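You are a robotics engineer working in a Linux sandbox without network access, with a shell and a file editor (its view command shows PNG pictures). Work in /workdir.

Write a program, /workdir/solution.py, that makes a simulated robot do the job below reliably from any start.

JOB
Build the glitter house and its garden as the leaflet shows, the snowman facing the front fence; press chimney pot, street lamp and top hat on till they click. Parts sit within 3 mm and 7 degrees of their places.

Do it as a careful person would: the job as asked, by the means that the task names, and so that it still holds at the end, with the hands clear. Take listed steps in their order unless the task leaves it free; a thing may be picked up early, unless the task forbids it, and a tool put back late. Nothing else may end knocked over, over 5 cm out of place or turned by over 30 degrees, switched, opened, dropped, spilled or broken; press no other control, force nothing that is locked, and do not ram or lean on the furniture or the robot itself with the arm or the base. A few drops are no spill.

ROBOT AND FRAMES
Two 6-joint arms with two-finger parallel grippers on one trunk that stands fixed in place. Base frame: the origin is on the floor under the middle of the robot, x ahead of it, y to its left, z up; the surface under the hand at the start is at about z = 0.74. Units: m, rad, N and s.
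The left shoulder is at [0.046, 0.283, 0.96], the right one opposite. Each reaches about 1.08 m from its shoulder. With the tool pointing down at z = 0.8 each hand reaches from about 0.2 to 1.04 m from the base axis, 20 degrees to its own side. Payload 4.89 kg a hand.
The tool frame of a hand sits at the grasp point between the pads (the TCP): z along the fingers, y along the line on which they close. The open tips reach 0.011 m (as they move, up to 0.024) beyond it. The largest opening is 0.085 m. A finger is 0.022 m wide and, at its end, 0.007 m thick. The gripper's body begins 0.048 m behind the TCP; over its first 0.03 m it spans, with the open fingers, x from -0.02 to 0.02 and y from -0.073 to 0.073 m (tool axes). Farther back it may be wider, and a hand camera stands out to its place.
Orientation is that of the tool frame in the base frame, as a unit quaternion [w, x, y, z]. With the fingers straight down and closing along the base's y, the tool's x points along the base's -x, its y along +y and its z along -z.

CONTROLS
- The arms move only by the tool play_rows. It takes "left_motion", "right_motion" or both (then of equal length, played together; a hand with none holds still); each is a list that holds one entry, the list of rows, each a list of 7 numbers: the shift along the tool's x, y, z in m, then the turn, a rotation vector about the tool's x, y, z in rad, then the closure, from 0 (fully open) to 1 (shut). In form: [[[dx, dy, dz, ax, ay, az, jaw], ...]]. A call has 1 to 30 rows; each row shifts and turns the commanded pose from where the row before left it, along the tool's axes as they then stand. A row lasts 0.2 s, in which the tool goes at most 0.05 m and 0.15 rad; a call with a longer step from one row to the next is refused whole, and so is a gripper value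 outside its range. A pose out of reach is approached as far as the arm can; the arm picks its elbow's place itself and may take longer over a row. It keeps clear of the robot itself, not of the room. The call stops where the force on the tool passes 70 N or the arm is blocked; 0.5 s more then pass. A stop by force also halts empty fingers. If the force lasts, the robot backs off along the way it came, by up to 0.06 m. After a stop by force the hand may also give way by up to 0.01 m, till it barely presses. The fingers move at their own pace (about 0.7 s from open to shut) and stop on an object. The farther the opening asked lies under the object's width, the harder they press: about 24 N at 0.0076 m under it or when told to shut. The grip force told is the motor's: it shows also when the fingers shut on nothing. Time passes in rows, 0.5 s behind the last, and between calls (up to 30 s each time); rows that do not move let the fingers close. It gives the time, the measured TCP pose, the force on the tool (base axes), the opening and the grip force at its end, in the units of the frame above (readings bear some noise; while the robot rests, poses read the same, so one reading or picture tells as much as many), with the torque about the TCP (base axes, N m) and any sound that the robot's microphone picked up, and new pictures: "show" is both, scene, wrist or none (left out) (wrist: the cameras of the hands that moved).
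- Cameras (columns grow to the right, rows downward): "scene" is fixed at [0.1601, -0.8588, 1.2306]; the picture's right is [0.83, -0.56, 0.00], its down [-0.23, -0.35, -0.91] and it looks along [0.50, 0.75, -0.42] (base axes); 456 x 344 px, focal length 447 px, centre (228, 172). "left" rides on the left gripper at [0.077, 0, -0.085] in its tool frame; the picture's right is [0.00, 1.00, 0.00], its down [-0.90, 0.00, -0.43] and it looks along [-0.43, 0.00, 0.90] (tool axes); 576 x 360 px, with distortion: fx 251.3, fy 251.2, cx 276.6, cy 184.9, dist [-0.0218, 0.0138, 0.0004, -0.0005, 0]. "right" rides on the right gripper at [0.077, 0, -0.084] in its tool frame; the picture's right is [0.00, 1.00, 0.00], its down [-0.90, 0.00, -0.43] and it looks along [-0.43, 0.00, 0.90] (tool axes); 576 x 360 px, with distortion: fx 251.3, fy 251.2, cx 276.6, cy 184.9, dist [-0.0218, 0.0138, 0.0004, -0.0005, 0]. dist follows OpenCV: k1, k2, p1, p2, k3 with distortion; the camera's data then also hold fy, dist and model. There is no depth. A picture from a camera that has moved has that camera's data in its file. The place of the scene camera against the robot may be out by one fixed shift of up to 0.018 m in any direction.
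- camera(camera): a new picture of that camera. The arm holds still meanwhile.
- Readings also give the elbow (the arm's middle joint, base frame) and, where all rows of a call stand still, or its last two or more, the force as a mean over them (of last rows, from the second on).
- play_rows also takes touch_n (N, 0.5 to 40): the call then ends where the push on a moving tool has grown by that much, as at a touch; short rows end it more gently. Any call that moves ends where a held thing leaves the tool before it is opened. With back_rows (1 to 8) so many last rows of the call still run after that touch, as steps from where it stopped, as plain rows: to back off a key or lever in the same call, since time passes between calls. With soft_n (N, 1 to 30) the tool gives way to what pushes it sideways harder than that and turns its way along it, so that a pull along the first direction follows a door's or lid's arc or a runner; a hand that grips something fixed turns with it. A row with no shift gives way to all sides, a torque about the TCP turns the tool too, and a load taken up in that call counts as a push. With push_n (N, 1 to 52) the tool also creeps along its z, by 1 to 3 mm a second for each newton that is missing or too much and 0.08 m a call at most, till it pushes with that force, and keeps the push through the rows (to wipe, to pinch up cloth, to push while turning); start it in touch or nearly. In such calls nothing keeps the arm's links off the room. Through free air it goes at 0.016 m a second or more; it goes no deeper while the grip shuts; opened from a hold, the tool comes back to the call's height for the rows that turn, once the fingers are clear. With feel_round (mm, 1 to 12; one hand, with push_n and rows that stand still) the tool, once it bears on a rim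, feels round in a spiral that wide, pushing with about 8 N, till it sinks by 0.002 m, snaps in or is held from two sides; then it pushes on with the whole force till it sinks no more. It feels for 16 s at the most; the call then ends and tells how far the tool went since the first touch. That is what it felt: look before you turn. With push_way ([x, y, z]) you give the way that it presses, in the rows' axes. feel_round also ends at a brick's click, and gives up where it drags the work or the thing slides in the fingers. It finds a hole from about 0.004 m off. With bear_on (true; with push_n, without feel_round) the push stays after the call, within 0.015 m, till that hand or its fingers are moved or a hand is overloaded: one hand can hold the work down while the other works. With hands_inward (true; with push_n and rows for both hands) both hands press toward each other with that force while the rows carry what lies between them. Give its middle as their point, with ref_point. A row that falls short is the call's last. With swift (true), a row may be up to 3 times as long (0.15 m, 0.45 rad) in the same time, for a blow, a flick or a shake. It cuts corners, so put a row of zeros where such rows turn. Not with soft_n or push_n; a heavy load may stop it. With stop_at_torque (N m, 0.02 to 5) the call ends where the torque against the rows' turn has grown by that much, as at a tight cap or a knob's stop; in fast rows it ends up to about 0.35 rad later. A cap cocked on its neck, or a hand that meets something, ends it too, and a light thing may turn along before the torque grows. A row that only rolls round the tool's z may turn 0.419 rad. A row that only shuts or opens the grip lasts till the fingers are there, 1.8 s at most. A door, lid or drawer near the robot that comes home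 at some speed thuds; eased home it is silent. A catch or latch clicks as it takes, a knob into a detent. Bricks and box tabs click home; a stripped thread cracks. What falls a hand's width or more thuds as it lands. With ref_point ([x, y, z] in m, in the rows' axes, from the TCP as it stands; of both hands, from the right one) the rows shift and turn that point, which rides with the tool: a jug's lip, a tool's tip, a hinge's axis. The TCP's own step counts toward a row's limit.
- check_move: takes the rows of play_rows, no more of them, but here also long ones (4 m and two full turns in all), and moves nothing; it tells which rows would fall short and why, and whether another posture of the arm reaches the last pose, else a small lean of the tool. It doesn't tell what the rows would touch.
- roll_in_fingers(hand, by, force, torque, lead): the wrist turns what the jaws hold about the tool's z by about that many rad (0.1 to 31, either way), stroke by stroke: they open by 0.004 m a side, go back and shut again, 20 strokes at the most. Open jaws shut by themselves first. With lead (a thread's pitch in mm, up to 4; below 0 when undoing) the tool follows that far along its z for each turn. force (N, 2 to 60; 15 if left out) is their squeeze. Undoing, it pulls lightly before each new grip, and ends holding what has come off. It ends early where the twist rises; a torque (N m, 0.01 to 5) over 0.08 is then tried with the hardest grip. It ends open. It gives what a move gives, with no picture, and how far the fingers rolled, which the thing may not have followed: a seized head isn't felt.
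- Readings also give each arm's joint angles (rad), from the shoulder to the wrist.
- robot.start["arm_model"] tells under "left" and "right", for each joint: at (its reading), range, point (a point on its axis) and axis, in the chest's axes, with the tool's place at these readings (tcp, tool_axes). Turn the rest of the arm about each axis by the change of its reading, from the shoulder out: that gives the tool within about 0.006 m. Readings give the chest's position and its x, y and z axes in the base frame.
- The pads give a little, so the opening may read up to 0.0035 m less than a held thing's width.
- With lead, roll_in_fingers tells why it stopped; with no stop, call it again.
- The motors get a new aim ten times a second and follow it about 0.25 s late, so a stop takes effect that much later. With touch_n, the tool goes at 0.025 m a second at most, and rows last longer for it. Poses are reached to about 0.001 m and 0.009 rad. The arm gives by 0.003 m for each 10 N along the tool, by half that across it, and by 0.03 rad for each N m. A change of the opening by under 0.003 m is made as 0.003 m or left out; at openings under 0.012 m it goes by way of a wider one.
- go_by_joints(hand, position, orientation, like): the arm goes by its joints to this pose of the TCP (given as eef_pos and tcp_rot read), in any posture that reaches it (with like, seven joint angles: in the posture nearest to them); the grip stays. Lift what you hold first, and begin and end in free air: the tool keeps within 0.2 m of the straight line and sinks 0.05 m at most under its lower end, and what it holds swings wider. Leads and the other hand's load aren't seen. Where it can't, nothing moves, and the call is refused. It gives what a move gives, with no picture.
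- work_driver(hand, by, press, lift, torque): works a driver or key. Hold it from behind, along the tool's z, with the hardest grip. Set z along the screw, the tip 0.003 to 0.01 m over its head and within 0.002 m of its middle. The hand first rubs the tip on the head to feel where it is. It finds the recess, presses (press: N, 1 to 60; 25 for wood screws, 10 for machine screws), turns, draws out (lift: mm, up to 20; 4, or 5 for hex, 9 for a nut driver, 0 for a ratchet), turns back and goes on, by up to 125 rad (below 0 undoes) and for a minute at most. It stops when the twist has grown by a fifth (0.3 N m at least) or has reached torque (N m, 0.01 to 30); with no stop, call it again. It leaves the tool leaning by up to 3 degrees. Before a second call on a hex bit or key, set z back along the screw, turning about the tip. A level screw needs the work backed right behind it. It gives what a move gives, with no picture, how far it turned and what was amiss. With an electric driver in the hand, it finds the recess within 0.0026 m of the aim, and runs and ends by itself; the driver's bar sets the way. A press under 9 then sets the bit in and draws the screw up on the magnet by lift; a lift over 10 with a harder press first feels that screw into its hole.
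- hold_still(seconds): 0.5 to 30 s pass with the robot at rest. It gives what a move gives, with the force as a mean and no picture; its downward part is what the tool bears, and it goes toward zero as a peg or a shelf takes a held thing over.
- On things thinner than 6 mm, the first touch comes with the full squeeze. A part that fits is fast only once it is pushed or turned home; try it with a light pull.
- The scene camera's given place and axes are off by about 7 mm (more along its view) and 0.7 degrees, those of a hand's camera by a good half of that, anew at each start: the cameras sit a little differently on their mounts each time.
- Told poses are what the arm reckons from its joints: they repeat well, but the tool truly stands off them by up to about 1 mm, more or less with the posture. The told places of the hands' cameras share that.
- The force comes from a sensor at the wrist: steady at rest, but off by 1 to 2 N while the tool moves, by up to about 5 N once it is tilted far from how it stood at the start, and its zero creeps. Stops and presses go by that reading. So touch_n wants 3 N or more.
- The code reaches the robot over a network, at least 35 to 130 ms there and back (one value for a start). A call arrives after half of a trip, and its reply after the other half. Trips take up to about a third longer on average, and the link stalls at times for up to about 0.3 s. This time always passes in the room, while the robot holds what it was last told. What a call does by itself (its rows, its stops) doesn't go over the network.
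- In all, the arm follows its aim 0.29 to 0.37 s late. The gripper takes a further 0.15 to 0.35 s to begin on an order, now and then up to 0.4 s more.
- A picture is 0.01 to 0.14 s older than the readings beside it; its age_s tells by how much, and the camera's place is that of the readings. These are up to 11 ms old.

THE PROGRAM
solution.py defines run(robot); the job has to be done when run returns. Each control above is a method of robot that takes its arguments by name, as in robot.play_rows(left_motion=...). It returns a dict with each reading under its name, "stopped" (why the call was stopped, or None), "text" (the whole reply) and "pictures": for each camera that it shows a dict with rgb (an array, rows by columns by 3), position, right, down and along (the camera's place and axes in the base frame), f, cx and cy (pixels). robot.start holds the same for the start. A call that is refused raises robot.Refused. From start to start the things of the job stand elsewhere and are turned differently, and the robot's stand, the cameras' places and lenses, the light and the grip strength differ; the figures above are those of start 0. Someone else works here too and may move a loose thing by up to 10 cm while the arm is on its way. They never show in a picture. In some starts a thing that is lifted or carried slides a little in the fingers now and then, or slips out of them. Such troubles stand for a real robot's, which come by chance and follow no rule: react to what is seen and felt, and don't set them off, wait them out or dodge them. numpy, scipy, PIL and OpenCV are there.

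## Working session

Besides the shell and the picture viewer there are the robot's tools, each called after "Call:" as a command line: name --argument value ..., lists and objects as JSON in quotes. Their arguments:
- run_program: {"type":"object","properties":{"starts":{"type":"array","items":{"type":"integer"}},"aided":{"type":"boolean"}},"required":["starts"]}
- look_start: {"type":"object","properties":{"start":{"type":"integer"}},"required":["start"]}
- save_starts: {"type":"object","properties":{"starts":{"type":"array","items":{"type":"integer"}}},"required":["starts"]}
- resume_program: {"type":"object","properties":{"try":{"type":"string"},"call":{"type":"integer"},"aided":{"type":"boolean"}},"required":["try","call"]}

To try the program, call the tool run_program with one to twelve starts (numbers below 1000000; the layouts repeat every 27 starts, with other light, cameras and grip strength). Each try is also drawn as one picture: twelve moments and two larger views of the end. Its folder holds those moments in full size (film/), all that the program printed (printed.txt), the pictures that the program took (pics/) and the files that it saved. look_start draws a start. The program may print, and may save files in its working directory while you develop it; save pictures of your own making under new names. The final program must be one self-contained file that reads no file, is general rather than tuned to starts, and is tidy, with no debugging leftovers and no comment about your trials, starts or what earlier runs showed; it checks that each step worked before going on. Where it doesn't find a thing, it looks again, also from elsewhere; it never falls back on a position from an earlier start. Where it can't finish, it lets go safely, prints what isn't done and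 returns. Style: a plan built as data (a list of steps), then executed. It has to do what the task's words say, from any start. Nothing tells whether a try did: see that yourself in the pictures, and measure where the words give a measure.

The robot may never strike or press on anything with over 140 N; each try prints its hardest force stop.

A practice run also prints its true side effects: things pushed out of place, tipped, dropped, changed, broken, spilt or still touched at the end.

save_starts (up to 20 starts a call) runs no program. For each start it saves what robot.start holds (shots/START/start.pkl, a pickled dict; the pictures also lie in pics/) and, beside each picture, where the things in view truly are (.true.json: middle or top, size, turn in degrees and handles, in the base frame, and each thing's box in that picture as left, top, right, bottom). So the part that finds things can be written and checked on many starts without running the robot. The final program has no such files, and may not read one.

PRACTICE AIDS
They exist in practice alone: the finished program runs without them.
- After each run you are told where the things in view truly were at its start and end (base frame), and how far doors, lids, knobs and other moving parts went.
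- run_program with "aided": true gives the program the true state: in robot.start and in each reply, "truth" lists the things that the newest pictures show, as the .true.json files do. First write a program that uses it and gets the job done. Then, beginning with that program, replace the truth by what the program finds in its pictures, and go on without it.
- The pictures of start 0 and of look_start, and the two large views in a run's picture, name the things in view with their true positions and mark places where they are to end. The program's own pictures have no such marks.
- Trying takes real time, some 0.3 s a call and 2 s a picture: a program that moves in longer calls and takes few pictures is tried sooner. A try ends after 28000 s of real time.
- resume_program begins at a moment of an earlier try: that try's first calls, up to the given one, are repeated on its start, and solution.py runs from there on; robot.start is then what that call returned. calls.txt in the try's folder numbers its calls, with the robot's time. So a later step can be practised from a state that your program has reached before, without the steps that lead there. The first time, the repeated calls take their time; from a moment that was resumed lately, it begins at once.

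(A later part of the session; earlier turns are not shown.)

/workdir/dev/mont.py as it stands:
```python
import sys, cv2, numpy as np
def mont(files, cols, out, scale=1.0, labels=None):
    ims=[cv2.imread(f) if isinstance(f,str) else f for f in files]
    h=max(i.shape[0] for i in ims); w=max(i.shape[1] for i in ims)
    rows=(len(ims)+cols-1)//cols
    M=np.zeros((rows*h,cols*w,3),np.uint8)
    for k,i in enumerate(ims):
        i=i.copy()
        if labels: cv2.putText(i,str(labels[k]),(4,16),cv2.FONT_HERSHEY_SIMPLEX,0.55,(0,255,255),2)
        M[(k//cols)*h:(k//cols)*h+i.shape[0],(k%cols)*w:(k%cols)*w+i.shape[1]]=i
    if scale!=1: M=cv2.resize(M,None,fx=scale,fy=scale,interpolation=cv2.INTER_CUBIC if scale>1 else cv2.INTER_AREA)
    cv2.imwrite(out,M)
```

```bash
cd /workdir; sed -n 281,540p src/70_build.py
```

```text
                    just_put = self.advance(step, 1.5 * detours, 0.15 * troubles)
                    detours += not just_put
                elif step.fit.clicks and step.name not in self.clicked:
                    self.press_home(step)
                else:
                    return self.done.add(step.name)
            except Trouble as trouble:
                print(f"{step.name}: {trouble}")
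                self.let_go()
                just_put, troubles = False, troubles + 1
                if troubles % 3 == 0 and score < CERTAIN and step.name in self.where:
                    self.refute(step)
        raise Trouble(f"the {step.name} would not go into its place")

    def redo(self, step):
        """Looks at a finished step's part again, and puts it right if need be."""
        self.done.discard(step.name)
        self.carry_out(step)

    def advance(self, step, reluctance, whim):
        """Takes the part to its place if it can, and says so. Else it takes it to a stopover, or
        makes room round it."""
        place = Stop(0, self.goal(step), step.fit, step.aside)
        here = middle_of(step.kind, self.where[step.name])
        stops = [place, *self.stopovers(step, here, reluctance)]
        if reached := self.bring(step, stops, whim):
            return reached is place

        def distance(other):
            return math.dist(middle_of(other.kind, self.where[other.name]), here)

        def cleared_away(other):
            return (other.name in self.where and self.look_closely(other)
                    and self.bring(other, self.stopovers(other, here, 0), whim))

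        loose = [STEPS[name] for name in self.where.keys() - self.done - {step.name}]
        near = sorted((other for other in loose if distance(other) < 0.11), key=distance)
        in_the_way = (other for other in near if self.route(step, stops, whim, other.name)[1])
        if any(map(cleared_away, in_the_way)) or self.nudge(step, whim) or any(map(cleared_away, near)):
            return False
        raise Trouble("there is no room to take it")

    def nudge(self, step, whim):
        """Pushes a part that the fingers cannot get round toward free ground, if there is a way."""
        hand, frame, luck = self.hand, self.where[step.name], np.random.default_rng()
        options = pushes(hand, step.kind, frame, Relief(self.parts(step.name)))
        for _, first, way in sorted(options, key=lambda option: option[0] + whim * luck.random()):
            if hand.confirms(first):
                hand.travel(raised(first, 30 * MM), Relief(self.parts()), opening=0)
                if not hand.feel_to(first, 4 * MM):
                    hand.feel_to(shifted(first, way), 4 * MM)
                    hand.move(shifted(hand.aim, -3 * MM * unit(way)))
                return True
        return False

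    def stopovers(self, step, away_from, reluctance):
        """Free places to put the part down in, with a guess at the cost of going on from there."""
        kind, others = step.kind, self.parts(step.name)
        if kind in PANELS:
            stops = [Stop(1.5, slot, SLOT) for slot in rack_slots(kind)]
            stops += [Stop(3, frame, REST) for frame in ledge_poses(kind)]
        else:
            attitudes = [(1.5, np.eye(3)), (7, self.where[step.name][:3, :3])]
            attitudes += [(3.5, yawed(yaw * DEG) @ pitched(KINDS[kind].tilts[1] * DEG))
                          for yaw in range(0, 360, 60)]
            stops = [Stop(cost, laid(kind, spot, axes), REST)
                     for spot in Relief(others).free_spots(3) for cost, axes in attitudes]
        return sorted((stop._replace(cost=stop.cost + reluctance) for stop in stops
                       if clearance(carry(stop.frame, part_skin(kind)), others, 0.01) > 5 * MM
                       and math.dist(middle_of(kind, stop.frame), away_from) > 0.05
                       and displacement(kind, stop.frame, self.where[step.name]) > 0.05),
                      key=lambda stop: stop.cost)

    def route(self, step, stops, whim, *without):
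        """The part's stand, the stop that costs least in all, if any, and the move to it."""
        riders = [name for name in self.done if STEPS[name].on == step.name]
        frame, others = self.where[step.name], Relief(self.parts(step.name, *riders, *without))
        for skews in ((0,), (20, -20, 35, -35))[:1 + (abs(frame[2, 2]) < 0.5)]:
            source = Stand(self.hand, step.kind, frame, others, PICK_MARGINS, skews)
            stop, move = best_route(source, stops, whim)
            if stop:
                break
        return source, stop, move

    def bring(self, step, stops, whim):
        """Takes the part to the best of the stops, and returns that stop, if any."""
        source, stop, move = self.route(step, stops, whim)
        if stop:
            held = self.pick(step, move, source.relief)
            origin = move.take.tool @ move.held
            del self.where[step.name]
            self.refuted.clear()
            try:
                there = raised(move.leave.tool @ move.held, -stop.fit.spare * MM)
                self.put(step, held, stop._replace(frame=there), move.leave)
            except Trouble:
                if self.hand.holding:
                    back = Stop(0, origin, SLOT if racked(step.kind, origin) else REST)
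                    self.put(step, held, back, move.take)
                raise
        return stop

    def pick(self, step, move, relief):
        """Grips the part. Returns its pose in the tool frame."""
        hand, take, frame = self.hand, move.take.tool, self.where[step.name]
        top = carry(frame, CORNERS[step.kind])[:, 2].max()
        rise = top + 15 * MM - carry(take, hand_skin(whole_mm(move.take.opening)))[:, 2].min()
        hand.travel(raised(take, rise), relief, opening=move.take.opening)
        if self.contradicts([hand.view()], step.name):
            raise Trouble("it has been moved")
        if hand.feel_to(take, 4 * MM) and hand.now[2, 3] > take[2, 3] + 3 * MM:
            raise Trouble("the fingers met something on their way down")
        if depth := felt_depth(step.kind, frame):
            hand.reach_down(move.width)
            take = raised(take, -depth)
        hand.open_to(move.width - KINDS[step.kind].squeeze * MM)
        miss, width = inverse(hand.now) @ take, hand.gap
        try:
            if not hand.pinches() or abs(width - move.width) > 3 * MM:
                raise Trouble(f"the fingers closed to {whole_mm(width)} mm")
            hand.holding = True
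            hand.lift_off()
        except Trouble:
            hand.open_to(move.take.opening)
            raise
        return pose(miss[:3, 3] * [1, 0, 1], turn(turn_vector(miss[:3, :3]) * [0, 1, 0])) @ move.held

    def put(self, step, held, stop, berth):
        """Carries the held part to the stop, fits it there and lets go."""
        hand = self.hand
        over = shifted(stop.frame, np.array([*stop.aside, stop.fit.depth + HOVER]) * MM)
        hand.travel(over @ inverse(held), Relief(self.parts()), carry(held, part_skin(step.kind)))
        holds = [held, *self.regauged(step.kind, held)]
        hand.clicked = False
        self.enter(holds[-1:] if stop.fit is REST else holds, stop)
        if stop.fit.clicks:
            for force in (8, 13, 18):
                if not hand.clicked:
                    hand.push(force)
            if hand.clicked:
                self.clicked.add(step.name)
        self.where[step.name] = stop.frame
        hand.open_to(berth.opening)

    def regauged(self, kind, held):
        """Yields another pose of the held part in the tool frame if the camera suggests that it has
        shifted sideways or turned. How far it has slid down is left for the touch to tell."""
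        if kind in PANELS and not by_edges(kind, held):
            return
        hand, believed = self.hand, self.hand.now @ held
        seen = seen_in_hand(self.sights([hand.view()])[0], kind, believed)
        shift = middle_of(kind, seen.frame) - middle_of(kind, believed)
        lean = angle_between(seen.frame[:3, 2], believed[:3, 2])
        if seen.score > SURE and (np.linalg.norm(shift[:2]) > 2.2 * MM or lean > 4 * DEG):
            yield inverse(hand.now) @ raised(seen.frame, -shift[2])

    def enter(self, holds, stop):
        """Lowers the held part till it is in its slot or over its peg, trying each of the ways in
        which it may lie in the hand.

        It is in when it stands well under the rim. The rim counts as high as the highest touch,
        since a part that has slid down in the fingers meets everything early.
        """
        hand, fit = self.hand, stop.fit
        aims = [stop.frame @ pose([x * MM, y * MM, 0], yawed(spin * DEG)) @ inverse(held)
                for x, y, spin in fit.probes for held in holds]
        rim, start, turns, misses = fit.depth, fit.depth + HOVER, list(range(len(aims))), {}

        def height(aim):
            return (hand.now - aim)[2, 3] / MM

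        if any(stop.aside):
            beside = shifted(aims[0], np.array([*stop.aside, 0]) * MM)
            if hand.feel_to(raised(beside, (fit.depth + 4) * MM)):
                rim = height(beside)
            start = rim + 4
            hand.move(raised(beside, start * MM), step=3 * MM)
        while turns:
            aim = aims[number := turns.pop(0)]
            hand.move(raised(aim, start * MM), step=3 * MM)
            hand.feel_to(raised(aim, -12 * MM))
            rim = max(rim, height(aim))
            if fit.feels and height(aim) > max(1.5, rim - 7):
                hand.push(8)
            if fit.feels and height(aim) > rim - 4.5:
                hand.push(10, feel_round=3)
            if fit is REST or height(aim) <= rim - 4.5:
                return
            turns[:0] = [earlier for earlier in misses if misses[earlier] <= rim - 4.5]
            misses = {n: at for n, at in {**misses, number: height(aim)}.items() if at > rim - 4.5}
            start = rim + (4 if rim > fit.depth + 12 else fit.depth + 3)
            hand.move(raised(hand.aim, (start - height(aim)) * MM), step=4 * MM)
        raise Trouble("it found no way in")

    def press_home(self, step):
        """Presses on the part's top with the shut fingers till it clicks."""
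        hand, relief = self.hand, Relief(self.parts(step.name))
        top = carry(self.where[step.name], 2 * MIDDLES[step.kind])
        tools = np.array([pose(top, tool_axes(yaw * DEG)) @ pose([0, 3 * MM, -tip_reach(0)])
                          for yaw in range(0, 360, 30)])
        berth = best_berth(hand, (relief, relief), tools, 0, (0,))
        if berth.tool is None:
            raise Trouble("there is no room to press it")
        hand.travel(raised(berth.tool, 15 * MM), Relief(self.parts()), opening=0)
        hand.clicked = False
        hand.feel_to(raised(berth.tool, -6 * MM))
        for force in (15, 25, 35, 45, 52):
            if not hand.clicked:
                hand.push(force)
        if not hand.clicked and hand.now[2, 3] > berth.tool[2, 3] + 3 * MM:
            raise Trouble("it does not go home")
        self.clicked.add(step.name)

    def let_go(self):
        """Sets down whatever the hand still holds, right where it is."""
        hand = self.hand
        with contextlib.suppress(Trouble):
            if hand.holding:
                hand.feel_to(raised(hand.aim, -0.3), 3 * MM)
                hand.open_to(hand.gap + 10 * MM)

    def disturbed(self, stage):
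        """The steps of a stage whose parts no longer look as if they were in their places.
        The tea light, walled in, can neither be seen nor get out."""
        self.use("right")
        self.check_bearings()
        views = self.look_over(0, INSPECTION, 0.27)
        for step in (step for step in stage if step.kind != "tea light"):
            sights, frame = self.sights(views, step.name), self.where[step.name]
            found = self.refit(sights, step, settled(sights, step.kind, frame))
            if found.score < DOUBTFUL or not self.seated(step, found.frame, leeway=1.8):
                yield step

    def finish(self):
        """Lets go and takes the hand out of the way."""
        self.let_go()
        self.hand.travel(self.hand.parking(), Relief(self.parts()))


def run(robot):
    builder = Builder(robot)
    try:
        builder.find_plate()
        for stage in STAGES:
            for step in stage:
                builder.carry_out(step)
            for step in list(builder.disturbed(stage)):
                builder.redo(step)
    except (Trouble, robot.Refused) as trouble:
        print(f"Stopped: {trouble}")
    with contextlib.suppress(Trouble, robot.Refused):
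        builder.finish()
    missing = [step.name for step in PLAN if step.name not in builder.done]
    print("Not done: " + ", ".join(missing) if missing else "The house and its garden are built.")
```

Call:
run_program --starts '[2023,2057,2021,2022,2043,2068,2064,2050,2030,2037,2054,2016]'

```text
start 2023: the program ran to its end; ended at 1496 s after 695 calls; force stops 0; side effects: none; picture: runs/037_start2023/film.png
truly, at the start (base frame, m): side wall middle [0.686, 0.355, 0.778], turned -90.0 degrees; side wall middle [0.616, 0.355, 0.778], turned -90.0 degrees; back gable middle [0.686, 0.262, 0.798], turned -90.0 degrees; door gable middle [0.616, 0.262, 0.798], turned -90.0 degrees; garden gate middle [0.546, 0.262, 0.772], turned -90.0 degrees; picket fence middle [0.546, 0.355, 0.769], turned -90.0 degrees; picket fence middle [0.546, 0.44, 0.769], turned -90.0 degrees; picket fence middle [0.616, 0.44, 0.769], turned -90.0 degrees; picket fence middle [0.686, 0.44, 0.769], turned -90.0 degrees; small glitter tree middle [0.482, -0.357, 0.777], turned -179.0 degrees; small glitter tree middle [0.638, -0.369, 0.777], turned 120.0 degrees; tall glitter tree middle [0.686, -0.28, 0.783], turned -90.0 degrees; battery tea light middle [0.551, -0.142, 0.769], turned -90.0 degrees; glitter roof middle [0.658, -0.172, 0.788], turned -90.0 degrees; snowman middle [0.555, -0.228, 0.778], turned -1.0 degrees; chimney pot middle [0.649, -0.322, 0.757], turned -173.0 degrees
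truly, at the end (base frame, m): side wall middle [0.651, 0.055, 0.782], turned 180.0 degrees; side wall middle [0.651, 0.124, 0.782], turned 0.0 degrees; back gable middle [0.681, 0.089, 0.802], turned -90.0 degrees; door gable middle [0.621, 0.089, 0.802], turned -90.0 degrees; garden gate middle [0.547, 0.089, 0.776], turned 89.0 degrees; picket fence middle [0.547, -0.023, 0.773], turned -90.0 degrees; picket fence middle [0.547, 0.143, 0.773], turned 89.0 degrees; picket fence middle [0.547, 0.035, 0.773], turned -90.0 degrees; picket fence middle [0.583, -0.068, 0.773], turned 0.0 degrees; small glitter tree middle [0.675, -0.051, 0.781], turned -132.0 degrees; small glitter tree middle [0.607, 0.155, 0.781], turned 60.0 degrees; tall glitter tree middle [0.675, 0.01, 0.787], turned 1.0 degrees; glitter roof middle [0.651, 0.089, 0.842], turned -90.0 degrees; snowman middle [0.608, -0.017, 0.782], turned -90.0 degrees; chimney pot middle [0.651, 0.089, 0.882], turned -85.0 degrees; street lamp middle [0.583, 0.045, 0.799], turned -175.0 degrees
The house and its garden are built.

start 2057: the program ran to its end; ended at 115 s after 49 calls; force stops 0; side effects: none; picture: runs/037_start2057/film.png
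truly, at the start (base frame, m): side wall middle [0.736, 0.355, 0.778], turned -90.0 degrees; side wall middle [0.666, 0.355, 0.778], turned -90.0 degrees; back gable middle [0.736, 0.262, 0.798], turned -90.0 degrees; door gable middle [0.666, 0.262, 0.798], turned -90.0 degrees; garden gate middle [0.596, 0.262, 0.772], turned -90.0 degrees; picket fence middle [0.596, 0.355, 0.769], turned -90.0 degrees; picket fence middle [0.596, 0.44, 0.769], turned -90.0 degrees; picket fence middle [0.666, 0.44, 0.769], turned -90.0 degrees; picket fence middle [0.736, 0.44, 0.769], turned -90.0 degrees; small glitter tree middle [0.666, -0.28, 0.777], turned -90.0 degrees; small glitter tree middle [0.538, -0.237, 0.777], turned -73.0 degrees; tall glitter tree middle [0.625, -0.353, 0.783], turned 48.0 degrees; battery tea light middle [0.566, -0.153, 0.769], turned -54.0 degrees; glitter roof middle [0.708, -0.172, 0.788], turned -90.0 degrees; snowman middle [0.601, -0.21, 0.778], turned -90.0 degrees; chimney pot middle [0.638, -0.217, 0.757], turned 23.0 degrees
truly, at the end (base frame, m): side wall middle [0.736, 0.355, 0.778], turned -90.0 degrees; side wall middle [0.666, 0.355, 0.778], turned -90.0 degrees; back gable middle [0.736, 0.262, 0.798], turned -90.0 degrees; door gable middle [0.666, 0.262, 0.798], turned -90.0 degrees; garden gate middle [0.596, 0.262, 0.772], turned -90.0 degrees; picket fence middle [0.596, 0.355, 0.769], turned -90.0 degrees; picket fence middle [0.596, 0.44, 0.769], turned -90.0 degrees; picket fence middle [0.666, 0.44, 0.769], turned -90.0 degrees; picket fence middle [0.736, 0.44, 0.769], turned -90.0 degrees; small glitter tree middle [0.666, -0.28, 0.777], turned -90.0 degrees; small glitter tree middle [0.538, -0.237, 0.777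], turned -73.0 degrees; tall glitter tree middle [0.625, -0.353, 0.783], turned 48.0 degrees; battery tea light middle [0.566, -0.153, 0.769], turned -54.0 degrees; glitter roof middle [0.708, -0.172, 0.788], turned -90.0 degrees; snowman middle [0.601, -0.21, 0.778], turned -90.0 degrees; chimney pot middle [0.638, -0.217, 0.757], turned 23.0 degrees
Stopped: the right camera cannot make out the plate's slots
Not done: tea light, right wall, left wall, door gable, back gable, roof, chimney pot, tall tree, back tree, left tree, street lamp, snowman, top hat, gate, right fence, middle fence, left fence, side fence

start 2021: the program ran to its end; ended at 1791 s after 790 calls; force stops 0; side effects: none; picture: runs/037_start2021/film.png
truly, at the start (base frame, m): side wall middle [0.736, 0.205, 0.778], turned -90.0 degrees; side wall middle [0.666, 0.205, 0.778], turned -90.0 degrees; back gable middle [0.736, 0.112, 0.798], turned -90.0 degrees; door gable middle [0.666, 0.112, 0.798], turned -90.0 degrees; garden gate middle [0.596, 0.112, 0.772], turned -90.0 degrees; picket fence middle [0.596, 0.205, 0.769], turned -90.0 degrees; picket fence middle [0.596, 0.29, 0.769], turned -90.0 degrees; picket fence middle [0.666, 0.29, 0.769], turned -90.0 degrees; picket fence middle [0.736, 0.29, 0.769], turned -90.0 degrees; small glitter tree middle [0.555, -0.539, 0.768], turned -137.0 degrees; small glitter tree middle [0.539, -0.469, 0.777], turned -120.0 degrees; tall glitter tree middle [0.736, -0.43, 0.783], turned -90.0 degrees; battery tea light middle [0.619, -0.301, 0.769], turned -130.0 degrees; glitter roof middle [0.724, -0.329, 0.788], turned 1.0 degrees; snowman middle [0.594, -0.394, 0.778], turned 52.0 degrees; chimney pot middle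 [0.551, -0.361, 0.757], turned 144.0 degrees
truly, at the end (base frame, m): side wall middle [0.702, -0.095, 0.782], turned 0.0 degrees; back gable middle [0.732, -0.06, 0.802], turned -90.0 degrees; door gable middle [0.672, -0.06, 0.802], turned -90.0 degrees; garden gate middle [0.598, -0.06, 0.776], turned 90.0 degrees; picket fence middle [0.598, -0.173, 0.773], turned 90.0 degrees; picket fence middle [0.598, -0.006, 0.773], turned 90.0 degrees; picket fence middle [0.598, -0.114, 0.773], turned -90.0 degrees; picket fence middle [0.634, -0.217, 0.773], turned 179.0 degrees; small glitter tree middle [0.658, 0.006, 0.781], turned 165.0 degrees; small glitter tree middle [0.726, -0.2, 0.781], turned -71.0 degrees; tall glitter tree middle [0.726, -0.14, 0.787], turned 2.0 degrees; glitter roof middle [0.702, -0.06, 0.842], turned 90.0 degrees; snowman middle [0.658, -0.166, 0.782], turned -90.0 degrees; chimney pot middle [0.702, -0.06, 0.882], turned 149.0 degrees; street lamp middle [0.634, -0.104, 0.799], turned 178.0 degrees; top hat middle [0.658, -0.166, 0.813], turned 51.0 degrees
left wall: the part left the left hand
The house and its garden are built.

start 2022: the program ran to its end; ended at 1549 s after 676 calls; force stops 0; side effects: none; picture: runs/037_start2022/film.png
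truly, at the start (base frame, m): side wall middle [0.686, 0.355, 0.778], turned -90.0 degrees; side wall middle [0.616, 0.355, 0.778], turned -90.0 degrees; back gable middle [0.686, 0.262, 0.798], turned -90.0 degrees; door gable middle [0.616, 0.262, 0.798], turned -90.0 degrees; garden gate middle [0.546, 0.262, 0.772], turned -90.0 degrees; picket fence middle [0.546, 0.355, 0.769], turned -90.0 degrees; picket fence middle [0.546, 0.44, 0.769], turned -90.0 degrees; picket fence middle [0.616, 0.44, 0.769], turned -90.0 degrees; picket fence middle [0.686, 0.44, 0.769], turned -90.0 degrees; small glitter tree middle [0.616, -0.28, 0.777], turned -90.0 degrees; small glitter tree middle [0.595, -0.343, 0.777], turned -179.0 degrees; tall glitter tree middle [0.686, -0.28, 0.783], turned -90.0 degrees; battery tea light middle [0.566, -0.158, 0.769], turned 106.0 degrees; glitter roof middle [0.658, -0.172, 0.788], turned -90.0 degrees; snowman middle [0.551, -0.21, 0.778], turned -90.0 degrees; chimney pot middle [0.5, -0.265, 0.757], turned 116.0 degrees
truly, at the end (base frame, m): side wall middle [0.651, 0.055, 0.782], turned 0.0 degrees; back gable middle [0.682, 0.09, 0.802], turned -90.0 degrees; door gable middle [0.621, 0.09, 0.802], turned -90.0 degrees; garden gate middle [0.548, 0.091, 0.776], turned 90.0 degrees; picket fence middle [0.547, -0.023, 0.773], turned -90.0 degrees; picket fence middle [0.548, 0.145, 0.773], turned 90.0 degrees; picket fence middle [0.547, 0.036, 0.773], turned 90.0 degrees; picket fence middle [0.583, -0.067, 0.773], turned 180.0 degrees; small glitter tree middle [0.608, 0.156, 0.781], turned -152.0 degrees; small glitter tree middle [0.675, -0.05, 0.781], turned -130.0 degrees; tall glitter tree middle [0.675, 0.01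, 0.787], turned 4.0 degrees; glitter roof middle [0.652, 0.09, 0.842], turned -90.0 degrees; snowman middle [0.607, -0.015, 0.782], turned -90.0 degrees; chimney pot middle [0.652, 0.09, 0.882], turned 163.0 degrees; street lamp middle [0.583, 0.046, 0.799], turned 151.0 degrees; top hat middle [0.607, -0.015, 0.813], turned 69.0 degrees
The house and its garden are built.

start 2043: the program ran to its end; ended at 1628 s after 744 calls; force stops 0; side effects: none; picture: runs/037_start2043/film.png
truly, at the start (base frame, m): side wall middle [0.736, 0.255, 0.778], turned -90.0 degrees; side wall middle [0.666, 0.255, 0.778], turned -90.0 degrees; back gable middle [0.736, 0.162, 0.798], turned -90.0 degrees; door gable middle [0.666, 0.162, 0.798], turned -90.0 degrees; garden gate middle [0.596, 0.162, 0.772], turned -90.0 degrees; picket fence middle [0.596, 0.255, 0.769], turned -90.0 degrees; picket fence middle [0.596, 0.34, 0.769], turned -90.0 degrees; picket fence middle [0.666, 0.34, 0.769], turned -90.0 degrees; picket fence middle [0.736, 0.34, 0.769], turned -90.0 degrees; small glitter tree middle [0.547, -0.389, 0.777], turned -112.0 degrees; small glitter tree middle [0.594, -0.55, 0.753], turned 157.0 degrees; tall glitter tree middle [0.736, -0.38, 0.783], turned -90.0 degrees; battery tea light middle [0.601, -0.242, 0.769], turned -90.0 degrees; glitter roof middle [0.708, -0.272, 0.788], turned -90.0 degrees; snowman middle [0.601, -0.31, 0.778], turned -90.0 degrees; chimney pot middle [0.692, -0.445, 0.757], turned -143.0 degrees
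truly, at the end (base frame, m): side wall middle [0.701, -0.045, 0.782], turned 0.0 degrees; back gable middle [0.731, -0.011, 0.802], turned -90.0 degrees; door gable middle [0.671, -0.011, 0.802], turned -90.0 degrees; garden gate middle [0.597, -0.011, 0.776], turned 90.0 degrees; picket fence middle [0.597, -0.124, 0.773], turned 90.0 degrees; picket fence middle [0.597, -0.065, 0.773], turned 90.0 degrees; picket fence middle [0.597, 0.043, 0.773], turned 90.0 degrees; picket fence middle [0.633, -0.168, 0.773], turned 180.0 degrees; small glitter tree middle [0.724, -0.151, 0.781], turned -71.0 degrees; small glitter tree middle [0.657, 0.055, 0.781], turned -121.0 degrees; tall glitter tree middle [0.724, -0.091, 0.787], turned -3.0 degrees; glitter roof middle [0.701, -0.011, 0.842], turned 90.0 degrees; snowman middle [0.657, -0.117, 0.782], turned -91.0 degrees; chimney pot middle [0.701, -0.011, 0.882], turned -141.0 degrees; street lamp middle [0.633, -0.055, 0.799], turned -45.0 degrees; top hat middle [0.657, -0.117, 0.813], turned -173.0 degrees
street lamp: the part left the right hand
The house and its garden are built.

start 2068: the program ran to its end; ended at 1526 s after 677 calls; force stops 0; side effects: none; picture: runs/037_start2068/film.png
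truly, at the start (base frame, m): side wall middle [0.736, 0.255, 0.778], turned -90.0 degrees; side wall middle [0.666, 0.255, 0.778], turned -90.0 degrees; back gable middle [0.736, 0.162, 0.798], turned -90.0 degrees; door gable middle [0.666, 0.162, 0.798], turned -90.0 degrees; garden gate middle [0.596, 0.162, 0.772], turned -90.0 degrees; picket fence middle [0.596, 0.255, 0.769], turned -90.0 degrees; picket fence middle [0.596, 0.34, 0.769], turned -90.0 degrees; picket fence middle [0.666, 0.34, 0.769], turned -90.0 degrees; picket fence middle [0.736, 0.34, 0.769], turned -90.0 degrees; small glitter tree middle [0.54, -0.394, 0.777], turned 157.0 degrees; small glitter tree middle [0.541, -0.157, 0.777], turned 139.0 degrees; tall glitter tree middle [0.547, -0.468, 0.783], turned 4.0 degrees; battery tea light middle [0.616, -0.258, 0.769], turned -134.0 degrees; glitter roof middle [0.741, -0.274, 0.784], turned 174.0 degrees; snowman middle [0.601, -0.31, 0.778], turned -90.0 degrees; chimney pot middle [0.55, -0.25, 0.757], turned 15.0 degrees
truly, at the end (base frame, m): side wall middle [0.701, -0.045, 0.782], turned -180.0 degrees; back gable middle [0.731, -0.01, 0.802], turned -90.0 degrees; door gable middle [0.671, -0.01, 0.802], turned -90.0 degrees; garden gate middle [0.597, -0.011, 0.776], turned -90.0 degrees; picket fence middle [0.597, -0.065, 0.773], turned 90.0 degrees; picket fence middle [0.597, 0.044, 0.773], turned -90.0 degrees; picket fence middle [0.597, -0.124, 0.773], turned 90.0 degrees; picket fence middle [0.633, -0.168, 0.773], turned 180.0 degrees; small glitter tree middle [0.725, -0.15, 0.781], turned -156.0 degrees; small glitter tree middle [0.657, 0.056, 0.781], turned 77.0 degrees; tall glitter tree middle [0.725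, -0.09, 0.787], turned 101.0 degrees; glitter roof middle [0.702, -0.01, 0.842], turned -90.0 degrees; snowman middle [0.657, -0.117, 0.782], turned -90.0 degrees; chimney pot middle [0.702, -0.01, 0.882], turned 8.0 degrees; street lamp middle [0.633, -0.055, 0.799], turned -157.0 degrees; top hat middle [0.657, -0.117, 0.813], turned 162.0 degrees
The house and its garden are built.

start 2064: the program ran to its end; ended at 1559 s after 686 calls; force stops 0; side effects: none; picture: runs/037_start2064/film.png
truly, at the start (base frame, m): side wall middle [0.736, 0.255, 0.778], turned -90.0 degrees; side wall middle [0.666, 0.255, 0.778], turned -90.0 degrees; back gable middle [0.736, 0.162, 0.798], turned -90.0 degrees; door gable middle [0.666, 0.162, 0.798], turned -90.0 degrees; garden gate middle [0.596, 0.162, 0.772], turned -90.0 degrees; picket fence middle [0.596, 0.255, 0.769], turned -90.0 degrees; picket fence middle [0.596, 0.34, 0.769], turned -90.0 degrees; picket fence middle [0.666, 0.34, 0.769], turned -90.0 degrees; picket fence middle [0.736, 0.34, 0.769], turned -90.0 degrees; small glitter tree middle [0.673, -0.457, 0.762], turned 154.0 degrees; small glitter tree middle [0.725, -0.557, 0.753], turned 165.0 degrees; tall glitter tree middle [0.736, -0.38, 0.783], turned -90.0 degrees; battery tea light middle [0.64, -0.232, 0.769], turned -36.0 degrees; glitter roof middle [0.735, -0.277, 0.788], turned 86.0 degrees; snowman middle [0.601, -0.31, 0.778], turned -90.0 degrees; chimney pot middle [0.747, -0.426, 0.757], turned -62.0 degrees
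truly, at the end (base frame, m): side wall middle [0.701, -0.045, 0.782], turned 0.0 degrees; back gable middle [0.731, -0.011, 0.802], turned -90.0 degrees; door gable middle [0.671, -0.011, 0.802], turned -90.0 degrees; garden gate middle [0.597, -0.01, 0.776], turned -90.0 degrees; picket fence middle [0.597, -0.124, 0.773], turned -90.0 degrees; picket fence middle [0.597, 0.043, 0.773], turned 90.0 degrees; picket fence middle [0.597, -0.064, 0.773], turned 90.0 degrees; picket fence middle [0.633, -0.168, 0.773], turned -180.0 degrees; small glitter tree middle [0.657, 0.055, 0.781], turned -90.0 degrees; small glitter tree middle [0.725, -0.151, 0.781], turned -60.0 degrees; tall glitter tree middle [0.725, -0.09, 0.787], turned 2.0 degrees; glitter roof middle [0.702, -0.011, 0.842], turned 90.0 degrees; snowman middle [0.657, -0.117, 0.782], turned -91.0 degrees; chimney pot middle [0.702, -0.011, 0.882], turned -138.0 degrees; street lamp middle [0.633, -0.054, 0.799], turned 156.0 degrees; top hat middle [0.657, -0.117, 0.813], turned 151.0 degrees
The house and its garden are built.

start 2050: the program ran to its end; ended at 1579 s after 723 calls; force stops 0; side effects: none; picture: runs/037_start2050/film.png
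truly, at the start (base frame, m): side wall middle [0.686, 0.355, 0.778], turned -90.0 degrees; side wall middle [0.616, 0.355, 0.778], turned -90.0 degrees; back gable middle [0.686, 0.262, 0.798], turned -90.0 degrees; door gable middle [0.616, 0.262, 0.798], turned -90.0 degrees; garden gate middle [0.546, 0.262, 0.772], turned -90.0 degrees; picket fence middle [0.546, 0.355, 0.769], turned -90.0 degrees; picket fence middle [0.546, 0.44, 0.769], turned -90.0 degrees; picket fence middle [0.616, 0.44, 0.769], turned -90.0 degrees; picket fence middle [0.686, 0.44, 0.769], turned -90.0 degrees; small glitter tree middle [0.482, -0.357, 0.777], turned -179.0 degrees; small glitter tree middle [0.638, -0.369, 0.777], turned 120.0 degrees; tall glitter tree middle [0.686, -0.28, 0.783], turned -90.0 degrees; battery tea light middle [0.551, -0.142, 0.769], turned -90.0 degrees; glitter roof middle [0.658, -0.172, 0.788], turned -90.0 degrees; snowman middle [0.555, -0.228, 0.778], turned -1.0 degrees; chimney pot middle [0.649, -0.322, 0.757], turned -173.0 degrees
truly, at the end (base frame, m): side wall middle [0.651, 0.056, 0.782], turned 0.0 degrees; back gable middle [0.681, 0.09, 0.802], turned -90.0 degrees; door gable middle [0.621, 0.09, 0.802], turned -90.0 degrees; garden gate middle [0.547, 0.091, 0.776], turned 90.0 degrees; picket fence middle [0.547, -0.023, 0.773], turned -90.0 degrees; picket fence middle [0.547, 0.144, 0.773], turned -90.0 degrees; picket fence middle [0.547, 0.036, 0.773], turned 90.0 degrees; picket fence middle [0.583, -0.067, 0.773], turned 180.0 degrees; small glitter tree middle [0.675, -0.05, 0.781], turned -135.0 degrees; small glitter tree middle [0.607, 0.156, 0.781], turned 60.0 degrees; tall glitter tree middle [0.675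, 0.01, 0.787], turned 3.0 degrees; glitter roof middle [0.651, 0.09, 0.842], turned -90.0 degrees; snowman middle [0.607, -0.015, 0.782], turned -93.0 degrees; chimney pot middle [0.651, 0.09, 0.882], turned 102.0 degrees; street lamp middle [0.583, 0.046, 0.799], turned -170.0 degrees; top hat middle [0.607, -0.015, 0.813], turned 111.0 degrees
left tree: the part left the right hand
The house and its garden are built.

start 2030: the program ran to its end; ended at 1492 s after 659 calls; force stops 0; side effects: none; picture: runs/037_start2030/film.png
truly, at the start (base frame, m): side wall middle [0.736, 0.355, 0.778], turned -90.0 degrees; side wall middle [0.666, 0.355, 0.778], turned -90.0 degrees; back gable middle [0.736, 0.262, 0.798], turned -90.0 degrees; door gable middle [0.666, 0.262, 0.798], turned -90.0 degrees; garden gate middle [0.596, 0.262, 0.772], turned -90.0 degrees; picket fence middle [0.596, 0.355, 0.769], turned -90.0 degrees; picket fence middle [0.596, 0.44, 0.769], turned -90.0 degrees; picket fence middle [0.666, 0.44, 0.769], turned -90.0 degrees; picket fence middle [0.736, 0.44, 0.769], turned -90.0 degrees; small glitter tree middle [0.666, -0.28, 0.777], turned -90.0 degrees; small glitter tree middle [0.538, -0.237, 0.777], turned -73.0 degrees; tall glitter tree middle [0.625, -0.353, 0.783], turned 48.0 degrees; battery tea light middle [0.566, -0.153, 0.769], turned -54.0 degrees; glitter roof middle [0.708, -0.172, 0.788], turned -90.0 degrees; snowman middle [0.601, -0.21, 0.778], turned -90.0 degrees; chimney pot middle [0.638, -0.217, 0.757], turned 23.0 degrees
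truly, at the end (base frame, m): side wall middle [0.701, 0.055, 0.782], turned -180.0 degrees; back gable middle [0.731, 0.089, 0.802], turned -90.0 degrees; door gable middle [0.67, 0.089, 0.802], turned -90.0 degrees; garden gate middle [0.597, 0.089, 0.776], turned -90.0 degrees; picket fence middle [0.596, -0.023, 0.773], turned -90.0 degrees; picket fence middle [0.597, 0.035, 0.773], turned -90.0 degrees; picket fence middle [0.597, 0.143, 0.773], turned 90.0 degrees; picket fence middle [0.632, -0.068, 0.773], turned 179.0 degrees; small glitter tree middle [0.724, -0.051, 0.781], turned -60.0 degrees; small glitter tree middle [0.657, 0.155, 0.781], turned -136.0 degrees; tall glitter tree middle [0.724, 0.009, 0.787], turned 137.0 degrees; glitter roof middle [0.701, 0.089, 0.842], turned 90.0 degrees; snowman middle [0.657, -0.017, 0.782], turned -91.0 degrees; street lamp middle [0.633, 0.045, 0.799], turned 159.0 degrees; top hat middle [0.657, -0.017, 0.813], turned -69.0 degrees
The house and its garden are built.

start 2037: the program ran to its end; ended at 1778 s after 802 calls; force stops 0; side effects: none; picture: runs/037_start2037/film.png
truly, at the start (base frame, m): side wall middle [0.736, 0.255, 0.778], turned -90.0 degrees; side wall middle [0.666, 0.255, 0.778], turned -90.0 degrees; back gable middle [0.736, 0.162, 0.798], turned -90.0 degrees; door gable middle [0.666, 0.162, 0.798], turned -90.0 degrees; garden gate middle [0.596, 0.162, 0.772], turned -90.0 degrees; picket fence middle [0.596, 0.255, 0.769], turned -90.0 degrees; picket fence middle [0.596, 0.34, 0.769], turned -90.0 degrees; picket fence middle [0.666, 0.34, 0.769], turned -90.0 degrees; picket fence middle [0.736, 0.34, 0.769], turned -90.0 degrees;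 small glitter tree middle [0.673, -0.457, 0.762], turned 154.0 degrees; small glitter tree middle [0.725, -0.557, 0.753], turned 165.0 degrees; tall glitter tree middle [0.736, -0.38, 0.783], turned -90.0 degrees; battery tea light middle [0.64, -0.232, 0.769], turned -36.0 degrees; glitter roof middle [0.735, -0.277, 0.788], turned 86.0 degrees; snowman middle [0.601, -0.31, 0.778], turned -90.0 degrees; chimney pot middle [0.747, -0.426, 0.757], turned -62.0 degrees
truly, at the end (base frame, m): side wall middle [0.7, -0.045, 0.782], turned 180.0 degrees; back gable middle [0.73, -0.01, 0.802], turned -90.0 degrees; door gable middle [0.67, -0.01, 0.802], turned -90.0 degrees; garden gate middle [0.596, -0.01, 0.776], turned -90.0 degrees; picket fence middle [0.596, -0.123, 0.773], turned 90.0 degrees; picket fence middle [0.596, 0.044, 0.773], turned 90.0 degrees; picket fence middle [0.596, -0.064, 0.773], turned -90.0 degrees; picket fence middle [0.632, -0.167, 0.773], turned 180.0 degrees; small glitter tree middle [0.656, 0.056, 0.781], turned -90.0 degrees; small glitter tree middle [0.724, -0.15, 0.781], turned -61.0 degrees; tall glitter tree middle [0.724, -0.09, 0.787], turned 2.0 degrees; glitter roof middle [0.701, -0.01, 0.842], turned 90.0 degrees; snowman middle [0.657, -0.116, 0.782], turned -90.0 degrees; chimney pot middle [0.701, -0.01, 0.882], turned -138.0 degrees; street lamp middle [0.632, -0.054, 0.799], turned 155.0 degrees; top hat middle [0.657, -0.116, 0.813], turned 152.0 degrees
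street lamp: it found no way in
right fence: the part left the left hand
The house and its garden are built.

start 2054: the program ran to its end; ended at 1535 s after 666 calls; force stops 0; side effects: none; picture: runs/037_start2054/film.png
truly, at the start (base frame, m): side wall middle [0.736, 0.405, 0.778], turned -90.0 degrees; side wall middle [0.666, 0.405, 0.778], turned -90.0 degrees; back gable middle [0.736, 0.312, 0.798], turned -90.0 degrees; door gable middle [0.666, 0.312, 0.798], turned -90.0 degrees; garden gate middle [0.596, 0.312, 0.772], turned -90.0 degrees; picket fence middle [0.596, 0.405, 0.769], turned -90.0 degrees; picket fence middle [0.596, 0.49, 0.769], turned -90.0 degrees; picket fence middle [0.666, 0.49, 0.769], turned -90.0 degrees; picket fence middle [0.736, 0.49, 0.769], turned -90.0 degrees; small glitter tree middle [0.666, -0.23, 0.777], turned -90.0 degrees; small glitter tree middle [0.552, -0.277, 0.777], turned -95.0 degrees; tall glitter tree middle [0.736, -0.23, 0.783], turned -90.0 degrees; battery tea light middle [0.575, -0.066, 0.769], turned -179.0 degrees; glitter roof middle [0.708, -0.122, 0.788], turned -90.0 degrees; snowman middle [0.601, -0.16, 0.778], turned -90.0 degrees; chimney pot middle [0.549, -0.162, 0.757], turned -26.0 degrees
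truly, at the end (base frame, m): side wall middle [0.701, 0.105, 0.782], turned 180.0 degrees; back gable middle [0.731, 0.139, 0.802], turned -90.0 degrees; door gable middle [0.671, 0.139, 0.802], turned -90.0 degrees; garden gate middle [0.597, 0.14, 0.776], turned 90.0 degrees; picket fence middle [0.597, 0.027, 0.773], turned -90.0 degrees; picket fence middle [0.597, 0.193, 0.773], turned 90.0 degrees; picket fence middle [0.597, 0.085, 0.773], turned 90.0 degrees; picket fence middle [0.633, -0.018, 0.773], turned -180.0 degrees; small glitter tree middle [0.657, 0.205, 0.781], turned -156.0 degrees; small glitter tree middle [0.725, -0.001, 0.781], turned -49.0 degrees; tall glitter tree middle [0.725, 0.059, 0.787], turned 1.0 degrees; glitter roof middle [0.701, 0.139, 0.842], turned -90.0 degrees; snowman middle [0.657, 0.033, 0.782], turned -90.0 degrees; chimney pot middle [0.701, 0.139, 0.882], turned -10.0 degrees; street lamp middle [0.633, 0.095, 0.799], turned 145.0 degrees; top hat middle [0.657, 0.033, 0.813], turned -22.0 degrees
middle fence: the part left the left hand
The house and its garden are built.

start 2016: the program ran to its end; ended at 1695 s after 714 calls; force stops 0; side effects: none; picture: runs/037_start2016/film.png
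truly, at the start (base frame, m): side wall middle [0.736, 0.255, 0.778], turned -90.0 degrees; side wall middle [0.666, 0.255, 0.778], turned -90.0 degrees; back gable middle [0.736, 0.162, 0.798], turned -90.0 degrees; door gable middle [0.666, 0.162, 0.798], turned -90.0 degrees; garden gate middle [0.596, 0.162, 0.772], turned -90.0 degrees; picket fence middle [0.596, 0.255, 0.769], turned -90.0 degrees; picket fence middle [0.596, 0.34, 0.769], turned -90.0 degrees; picket fence middle [0.666, 0.34, 0.769], turned -90.0 degrees; picket fence middle [0.736, 0.34, 0.769], turned -90.0 degrees; small glitter tree middle [0.547, -0.389, 0.777], turned -112.0 degrees; small glitter tree middle [0.594, -0.55, 0.753], turned 157.0 degrees; tall glitter tree middle [0.736, -0.38, 0.783], turned -90.0 degrees; battery tea light middle [0.601, -0.242, 0.769], turned -90.0 degrees; glitter roof middle [0.708, -0.272, 0.788], turned -90.0 degrees; snowman middle [0.601, -0.31, 0.778], turned -90.0 degrees; chimney pot middle [0.692, -0.445, 0.757], turned -143.0 degrees
truly, at the end (base frame, m): side wall middle [0.702, -0.045, 0.782], turned 180.0 degrees; back gable middle [0.732, -0.01, 0.802], turned -90.0 degrees; door gable middle [0.672, -0.01, 0.802], turned -90.0 degrees; garden gate middle [0.598, -0.01, 0.776], turned 90.0 degrees; picket fence middle [0.598, -0.123, 0.773], turned -90.0 degrees; picket fence middle [0.598, 0.044, 0.773], turned 90.0 degrees; picket fence middle [0.598, -0.065, 0.773], turned 90.0 degrees; picket fence middle [0.634, -0.167, 0.773], turned 0.0 degrees; small glitter tree middle [0.726, -0.151, 0.781], turned -78.0 degrees; small glitter tree middle [0.658, 0.055, 0.781], turned -90.0 degrees; tall glitter tree middle [0.726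, -0.091, 0.787], turned 1.0 degrees; glitter roof middle [0.701, -0.01, 0.842], turned -90.0 degrees; snowman middle [0.658, -0.116, 0.782], turned -91.0 degrees; chimney pot middle [0.701, -0.01, 0.882], turned -141.0 degrees; street lamp middle [0.634, -0.054, 0.799], turned -108.0 degrees; top hat middle [0.658, -0.116, 0.813], turned -171.0 degrees
The house and its garden are built.
```

```bash
cd /workdir; ls runs/037_start2057 | head -50; cat runs/037_start2057/log.txt; cat dev/vv.py; cat dev/lib.py
```

```text
calls.txt
film
film.png
log.txt
pics
printed.txt
solution.py
v001.pkl
v002.pkl
v003.pkl
v004.pkl
v005.pkl
v006.pkl
v007.pkl
v008.pkl
v009.pkl
v010.pkl
v011.pkl
v012.pkl
v013.pkl
v014.pkl
v015.pkl
v016.pkl
v017.pkl
v018.pkl
v019.pkl
v020.pkl
v021.pkl
[14 26 26] cal share 1.00 [ 3.3 -0.2  1.3] t0 y-0 [-0.4  1.4  5.1]
[23 50 43] search v6 door gable 0.71 [  5.  201.8 -13. ] t0 y0
[23 50 44] search v6 back gable 0.68 [ 75.  201.8 -13. ] t0 y0
[23 50 45] search v6 right wall 0.61 [ 75.  294.6 -13. ] t0 y0
[23 50 46] search v6 left wall 0.59 [  4.9 295.1 -13. ] t0 y0
[23 50 47] search v6 gate 0.65 [-65.1 201.8 -13. ] t0 y0
[23 50 49] search v6 right fence 0.52 [-65.1 295.3 -13. ] t0 y-0
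[23 50 52] search v6 middle fence 0.46 [  5.1 380.2 -13. ] t0 y-0
[23 50 54] search v6 left fence 0.43 [-65.  380.3 -13. ] t0 y-0
[23 50 57] search v6 side fence 0.32 [ 75.  380.1 -13. ] t0 y0
[32 74 79] cal share 0.49 [ 2.8 -0.4  0.5] t0 y-1 [ 5.   0.1 15.2]
[40 91 101] cal share 0.60 [ 2.6 -0.5  0.6] t0 y-0 [ 4.9  0.  14.7]
[48 108 125] cal share 0.52 [ 2.5 -0.3  0.6] t0 y0 [ 4.2  0.1 14.9]
[48 108 125] PRINT Stopped: the right camera cannot make out the plate's slots
[49 115 129] PRINT Not done: tea light, right wall, left wall, door gable, back gable, roof, chimney pot, tall tree, back tree, left tree, street lamp, snowman, top hat, gate, right fence, middle fence, left fence, side fence
[49 115 129] END 226 MB
# vv.py RUNDIR n n n ... : whole views, small
from lib import *
ims=[]
for n in sys.argv[2:]:
    v=rv(sys.argv[1],int(n)); im=cv2.cvtColor((v.rgb*255).astype(np.uint8),cv2.COLOR_RGB2BGR); cv2.putText(im,n,(4,16),0,0.6,(255,0,0),2); ims.append(im)
while len(ims)%3: ims.append(ims[0]*0)
cv2.imwrite('/workdir/v/a.png',np.vstack([np.hstack(ims[i:i+3]) for i in range(0,len(ims),3)]))
import glob, sys, os, pickle, json, time
sys.path.insert(0,'/workdir/dev')
from mont import mont
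for _f in sorted(glob.glob('/workdir/src/[0-9]*.py')): exec(compile(open(_f).read(),_f,'exec'))
KIND_OF={s.name:s.kind for s in PLAN}
np.set_printoptions(suppress=True, linewidth=200, precision=3)
def load_pic(f):
    j=json.load(open(f[:-4]+'.json')); j['rgb']=cv2.imread(f)[...,::-1]; return j
def truth(s):
    T={}
    for c in ('scene','right','left'):
        for t in json.load(open(f'/workdir/shots/{s}/pics/000_{c}.true.json'))['things']: T[(t['name'],tuple(t['centre']))]=t
    return list(T.values())
def true_kit(s):
    g=[t for t in truth(s) if t['name']=='garden gate'][0]['centre']; return pose([g[0]+0.065,g[1]-0.202,0.762])
def kept(f,base=np.eye(4)):
    d=pickle.load(open(f,'rb')); c=Camera(); c.error=d['error']; c.white=d.get('white'); v=View(d,c,base,base@d['tool'],d['gap']); v.other=d.get('other'); return v
def bgr(v): return np.ascontiguousarray((v.rgb[...,::-1]*255).round().astype(np.uint8))
def rect(v,o,ex,ey,w,h,res):
    a,b=np.meshgrid((np.arange(int(w/res))+.5)*res-w/2,(np.arange(int(h/res))+.5)*res-h/2)
    return v.sample(bgr(v),v.project(np.array(o)+a[...,None]*np.array(ex)+b[...,None]*np.array(ey)),True)
from vis import grid
def lastrun(): return sorted(glob.glob('/workdir/runs/*/'))[-1]
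def draw(im,v,pieces,frame,S=1,col=(0,255,0),off=(0,0)):
    for p in pieces:
        P=carry(frame,p.corners)
        h=ConvexHull(p.corners); 
        es=set()
        for k,(s,nb) in enumerate(zip(h.simplices,h.neighbors)):
            for j in range(3):
                n1,n2=h.equations[k],h.equations[nb[j]]
                e=carry(inverse(frame),v.eye[:3,3]); f1=n1[:3]@e+n1[3]>0; f2=n2[:3]@e+n2[3]>0
                if f1!=f2 or (f1 and n1[:3]@n2[:3]<0.5 and p.colour is None): es.add(tuple(sorted(np.delete(s,j))))
        for a,b in es:
            L=P[a]+np.linspace(0,1,20)[:,None]*(P[b]-P[a]); L=L[carry(inverse(v.eye),L)[:,2]>0.03]
            q=carry(inverse(v.eye),L); L=L[np.hypot(q[:,0],q[:,1])<1.6*q[:,2]]
            if len(L)>1: cv2.polylines(im,[np.round(((v.project(L)-off+.5)*S-.5)*8).astype(np.int32)],False,col,1,cv2.LINE_AA,3)
    return im
def crop(v,centre,half,S,bodies=(),gamma=1):
    u=np.round(v.project(centre)).astype(int); off=u-half
    im=np.pad(bgr(v),((400,400),(400,400),(0,0)))[np.clip(off[1]+400,0,1000):,np.clip(off[0]+400,0,1200):][:2*half,:2*half]
    im=cv2.resize((255*(im/255.)**gamma).astype(np.uint8),None,fx=S,fy=S,interpolation=cv2.INTER_CUBIC)
    for b in bodies: draw(im,v,b[0],b[1],S,b[2] if len(b)>2 else (255,255,0),off)
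    return im
NAMES={'side wall':'side wall','back gable':'back gable','door gable':'door gable','garden gate':'gate','picket fence':'fence','small glitter tree':'small tree','tall glitter tree':'tall tree','battery tea light':'tea light','glitter roof':'roof','snowman':'snowman','chimney pot':'chimney pot','street lamp':'street lamp','top hat':'top hat'}
DATA=sorted(glob.glob('/workdir/runs/01[23]_start*/'),key=lambda r:int(r[:-1].split('start')[1]))
def sno(r): return int(r.rstrip('/').split('start')[1])
def data(r):
    d=json.load(open(r+'truth.json')); return np.array(d['kr']),np.array(d['kl']),d['things']
def views_of(r,names,side='right'):
    kr,kl,T=data(r); k=kr if side=='right' else kl
    W=plate_white([kept(r+f'cal_{side}{i}.pkl') for i in range(4)],k); vs=[kept(r+n+'.pkl',inverse(k)) for n in names]
    for v in vs: v.camera.white=W
    return vs
def vs_truth(kind,frame,T):
    c=carry(frame,MIDDLES[kind]); ts=[t for t in T if NAMES.get(t['name'])==kind]
    if not ts: return None
    t=min(ts,key=lambda t:np.linalg.norm(c-t['centre'])); 
    return (c-t['centre'])*1000,tilt_of(frame)/DEG,t['tilt'],wrapped((heading(frame)-(t['yaw']+90)*DEG)*max(KINDS[kind].turns,1))/max(KINDS[kind].turns,1)/DEG if KINDS[kind].turns else 0
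def rv(run,n):
    r=run if run.startswith('/') else glob.glob(f'/workdir/runs/{run}/')[0]
    return kept(r+'v%03d.pkl'%n)
def bodies_of(v,without=None): return FIXTURES+[Body(SHAPES[KIND_OF[n]],f) for n,f in v.other['where'].items() if n!=without]
class Rob:
    def check_move(s,**k): return {'text':'every row is in reach'}
def restore(run,step):
    st=pickle.load(open(f'/workdir/runs/{run}/state_{step.replace(" ","_")}.pkl','rb'))
    rob=Rob(); rob.start=pickle.load(open('/workdir/shots/%d/start.pkl'%(int(run.split('start')[1])%27),'rb')); rob.start.update(st.get('start',{}))
    b=Builder(rob); b.where,b.done=st['where'],st['done']
    for s,(base,err,white,aim,jaw) in st['hands'].items():
        h=b.hands[s]; h.work_in(inverse(base)); h.camera.error,h.camera.white,h.aim,h.jaw=err,white,aim,jaw
    s=[p for p in PLAN if p.name==step][0]; b.hand=b.hands[s.side]
    return b,s
def short(f): return '%s t%.0f y%.0f'%(np.round(f[:3,3]*1000,1),tilt_of(f)/DEG,heading(f)/DEG)
def desc(m):
    if not m.take: return 'NONE'
    def e(b): return '%.1f/l%d/o%d'%(b.cost,angle_between(b.tool[:3,2],-UP)/DEG,b.opening*1000-m.width*1000)
    return '%.1f(%s>%s)'%(m.cost,e(m.take),e(m.leave))
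```

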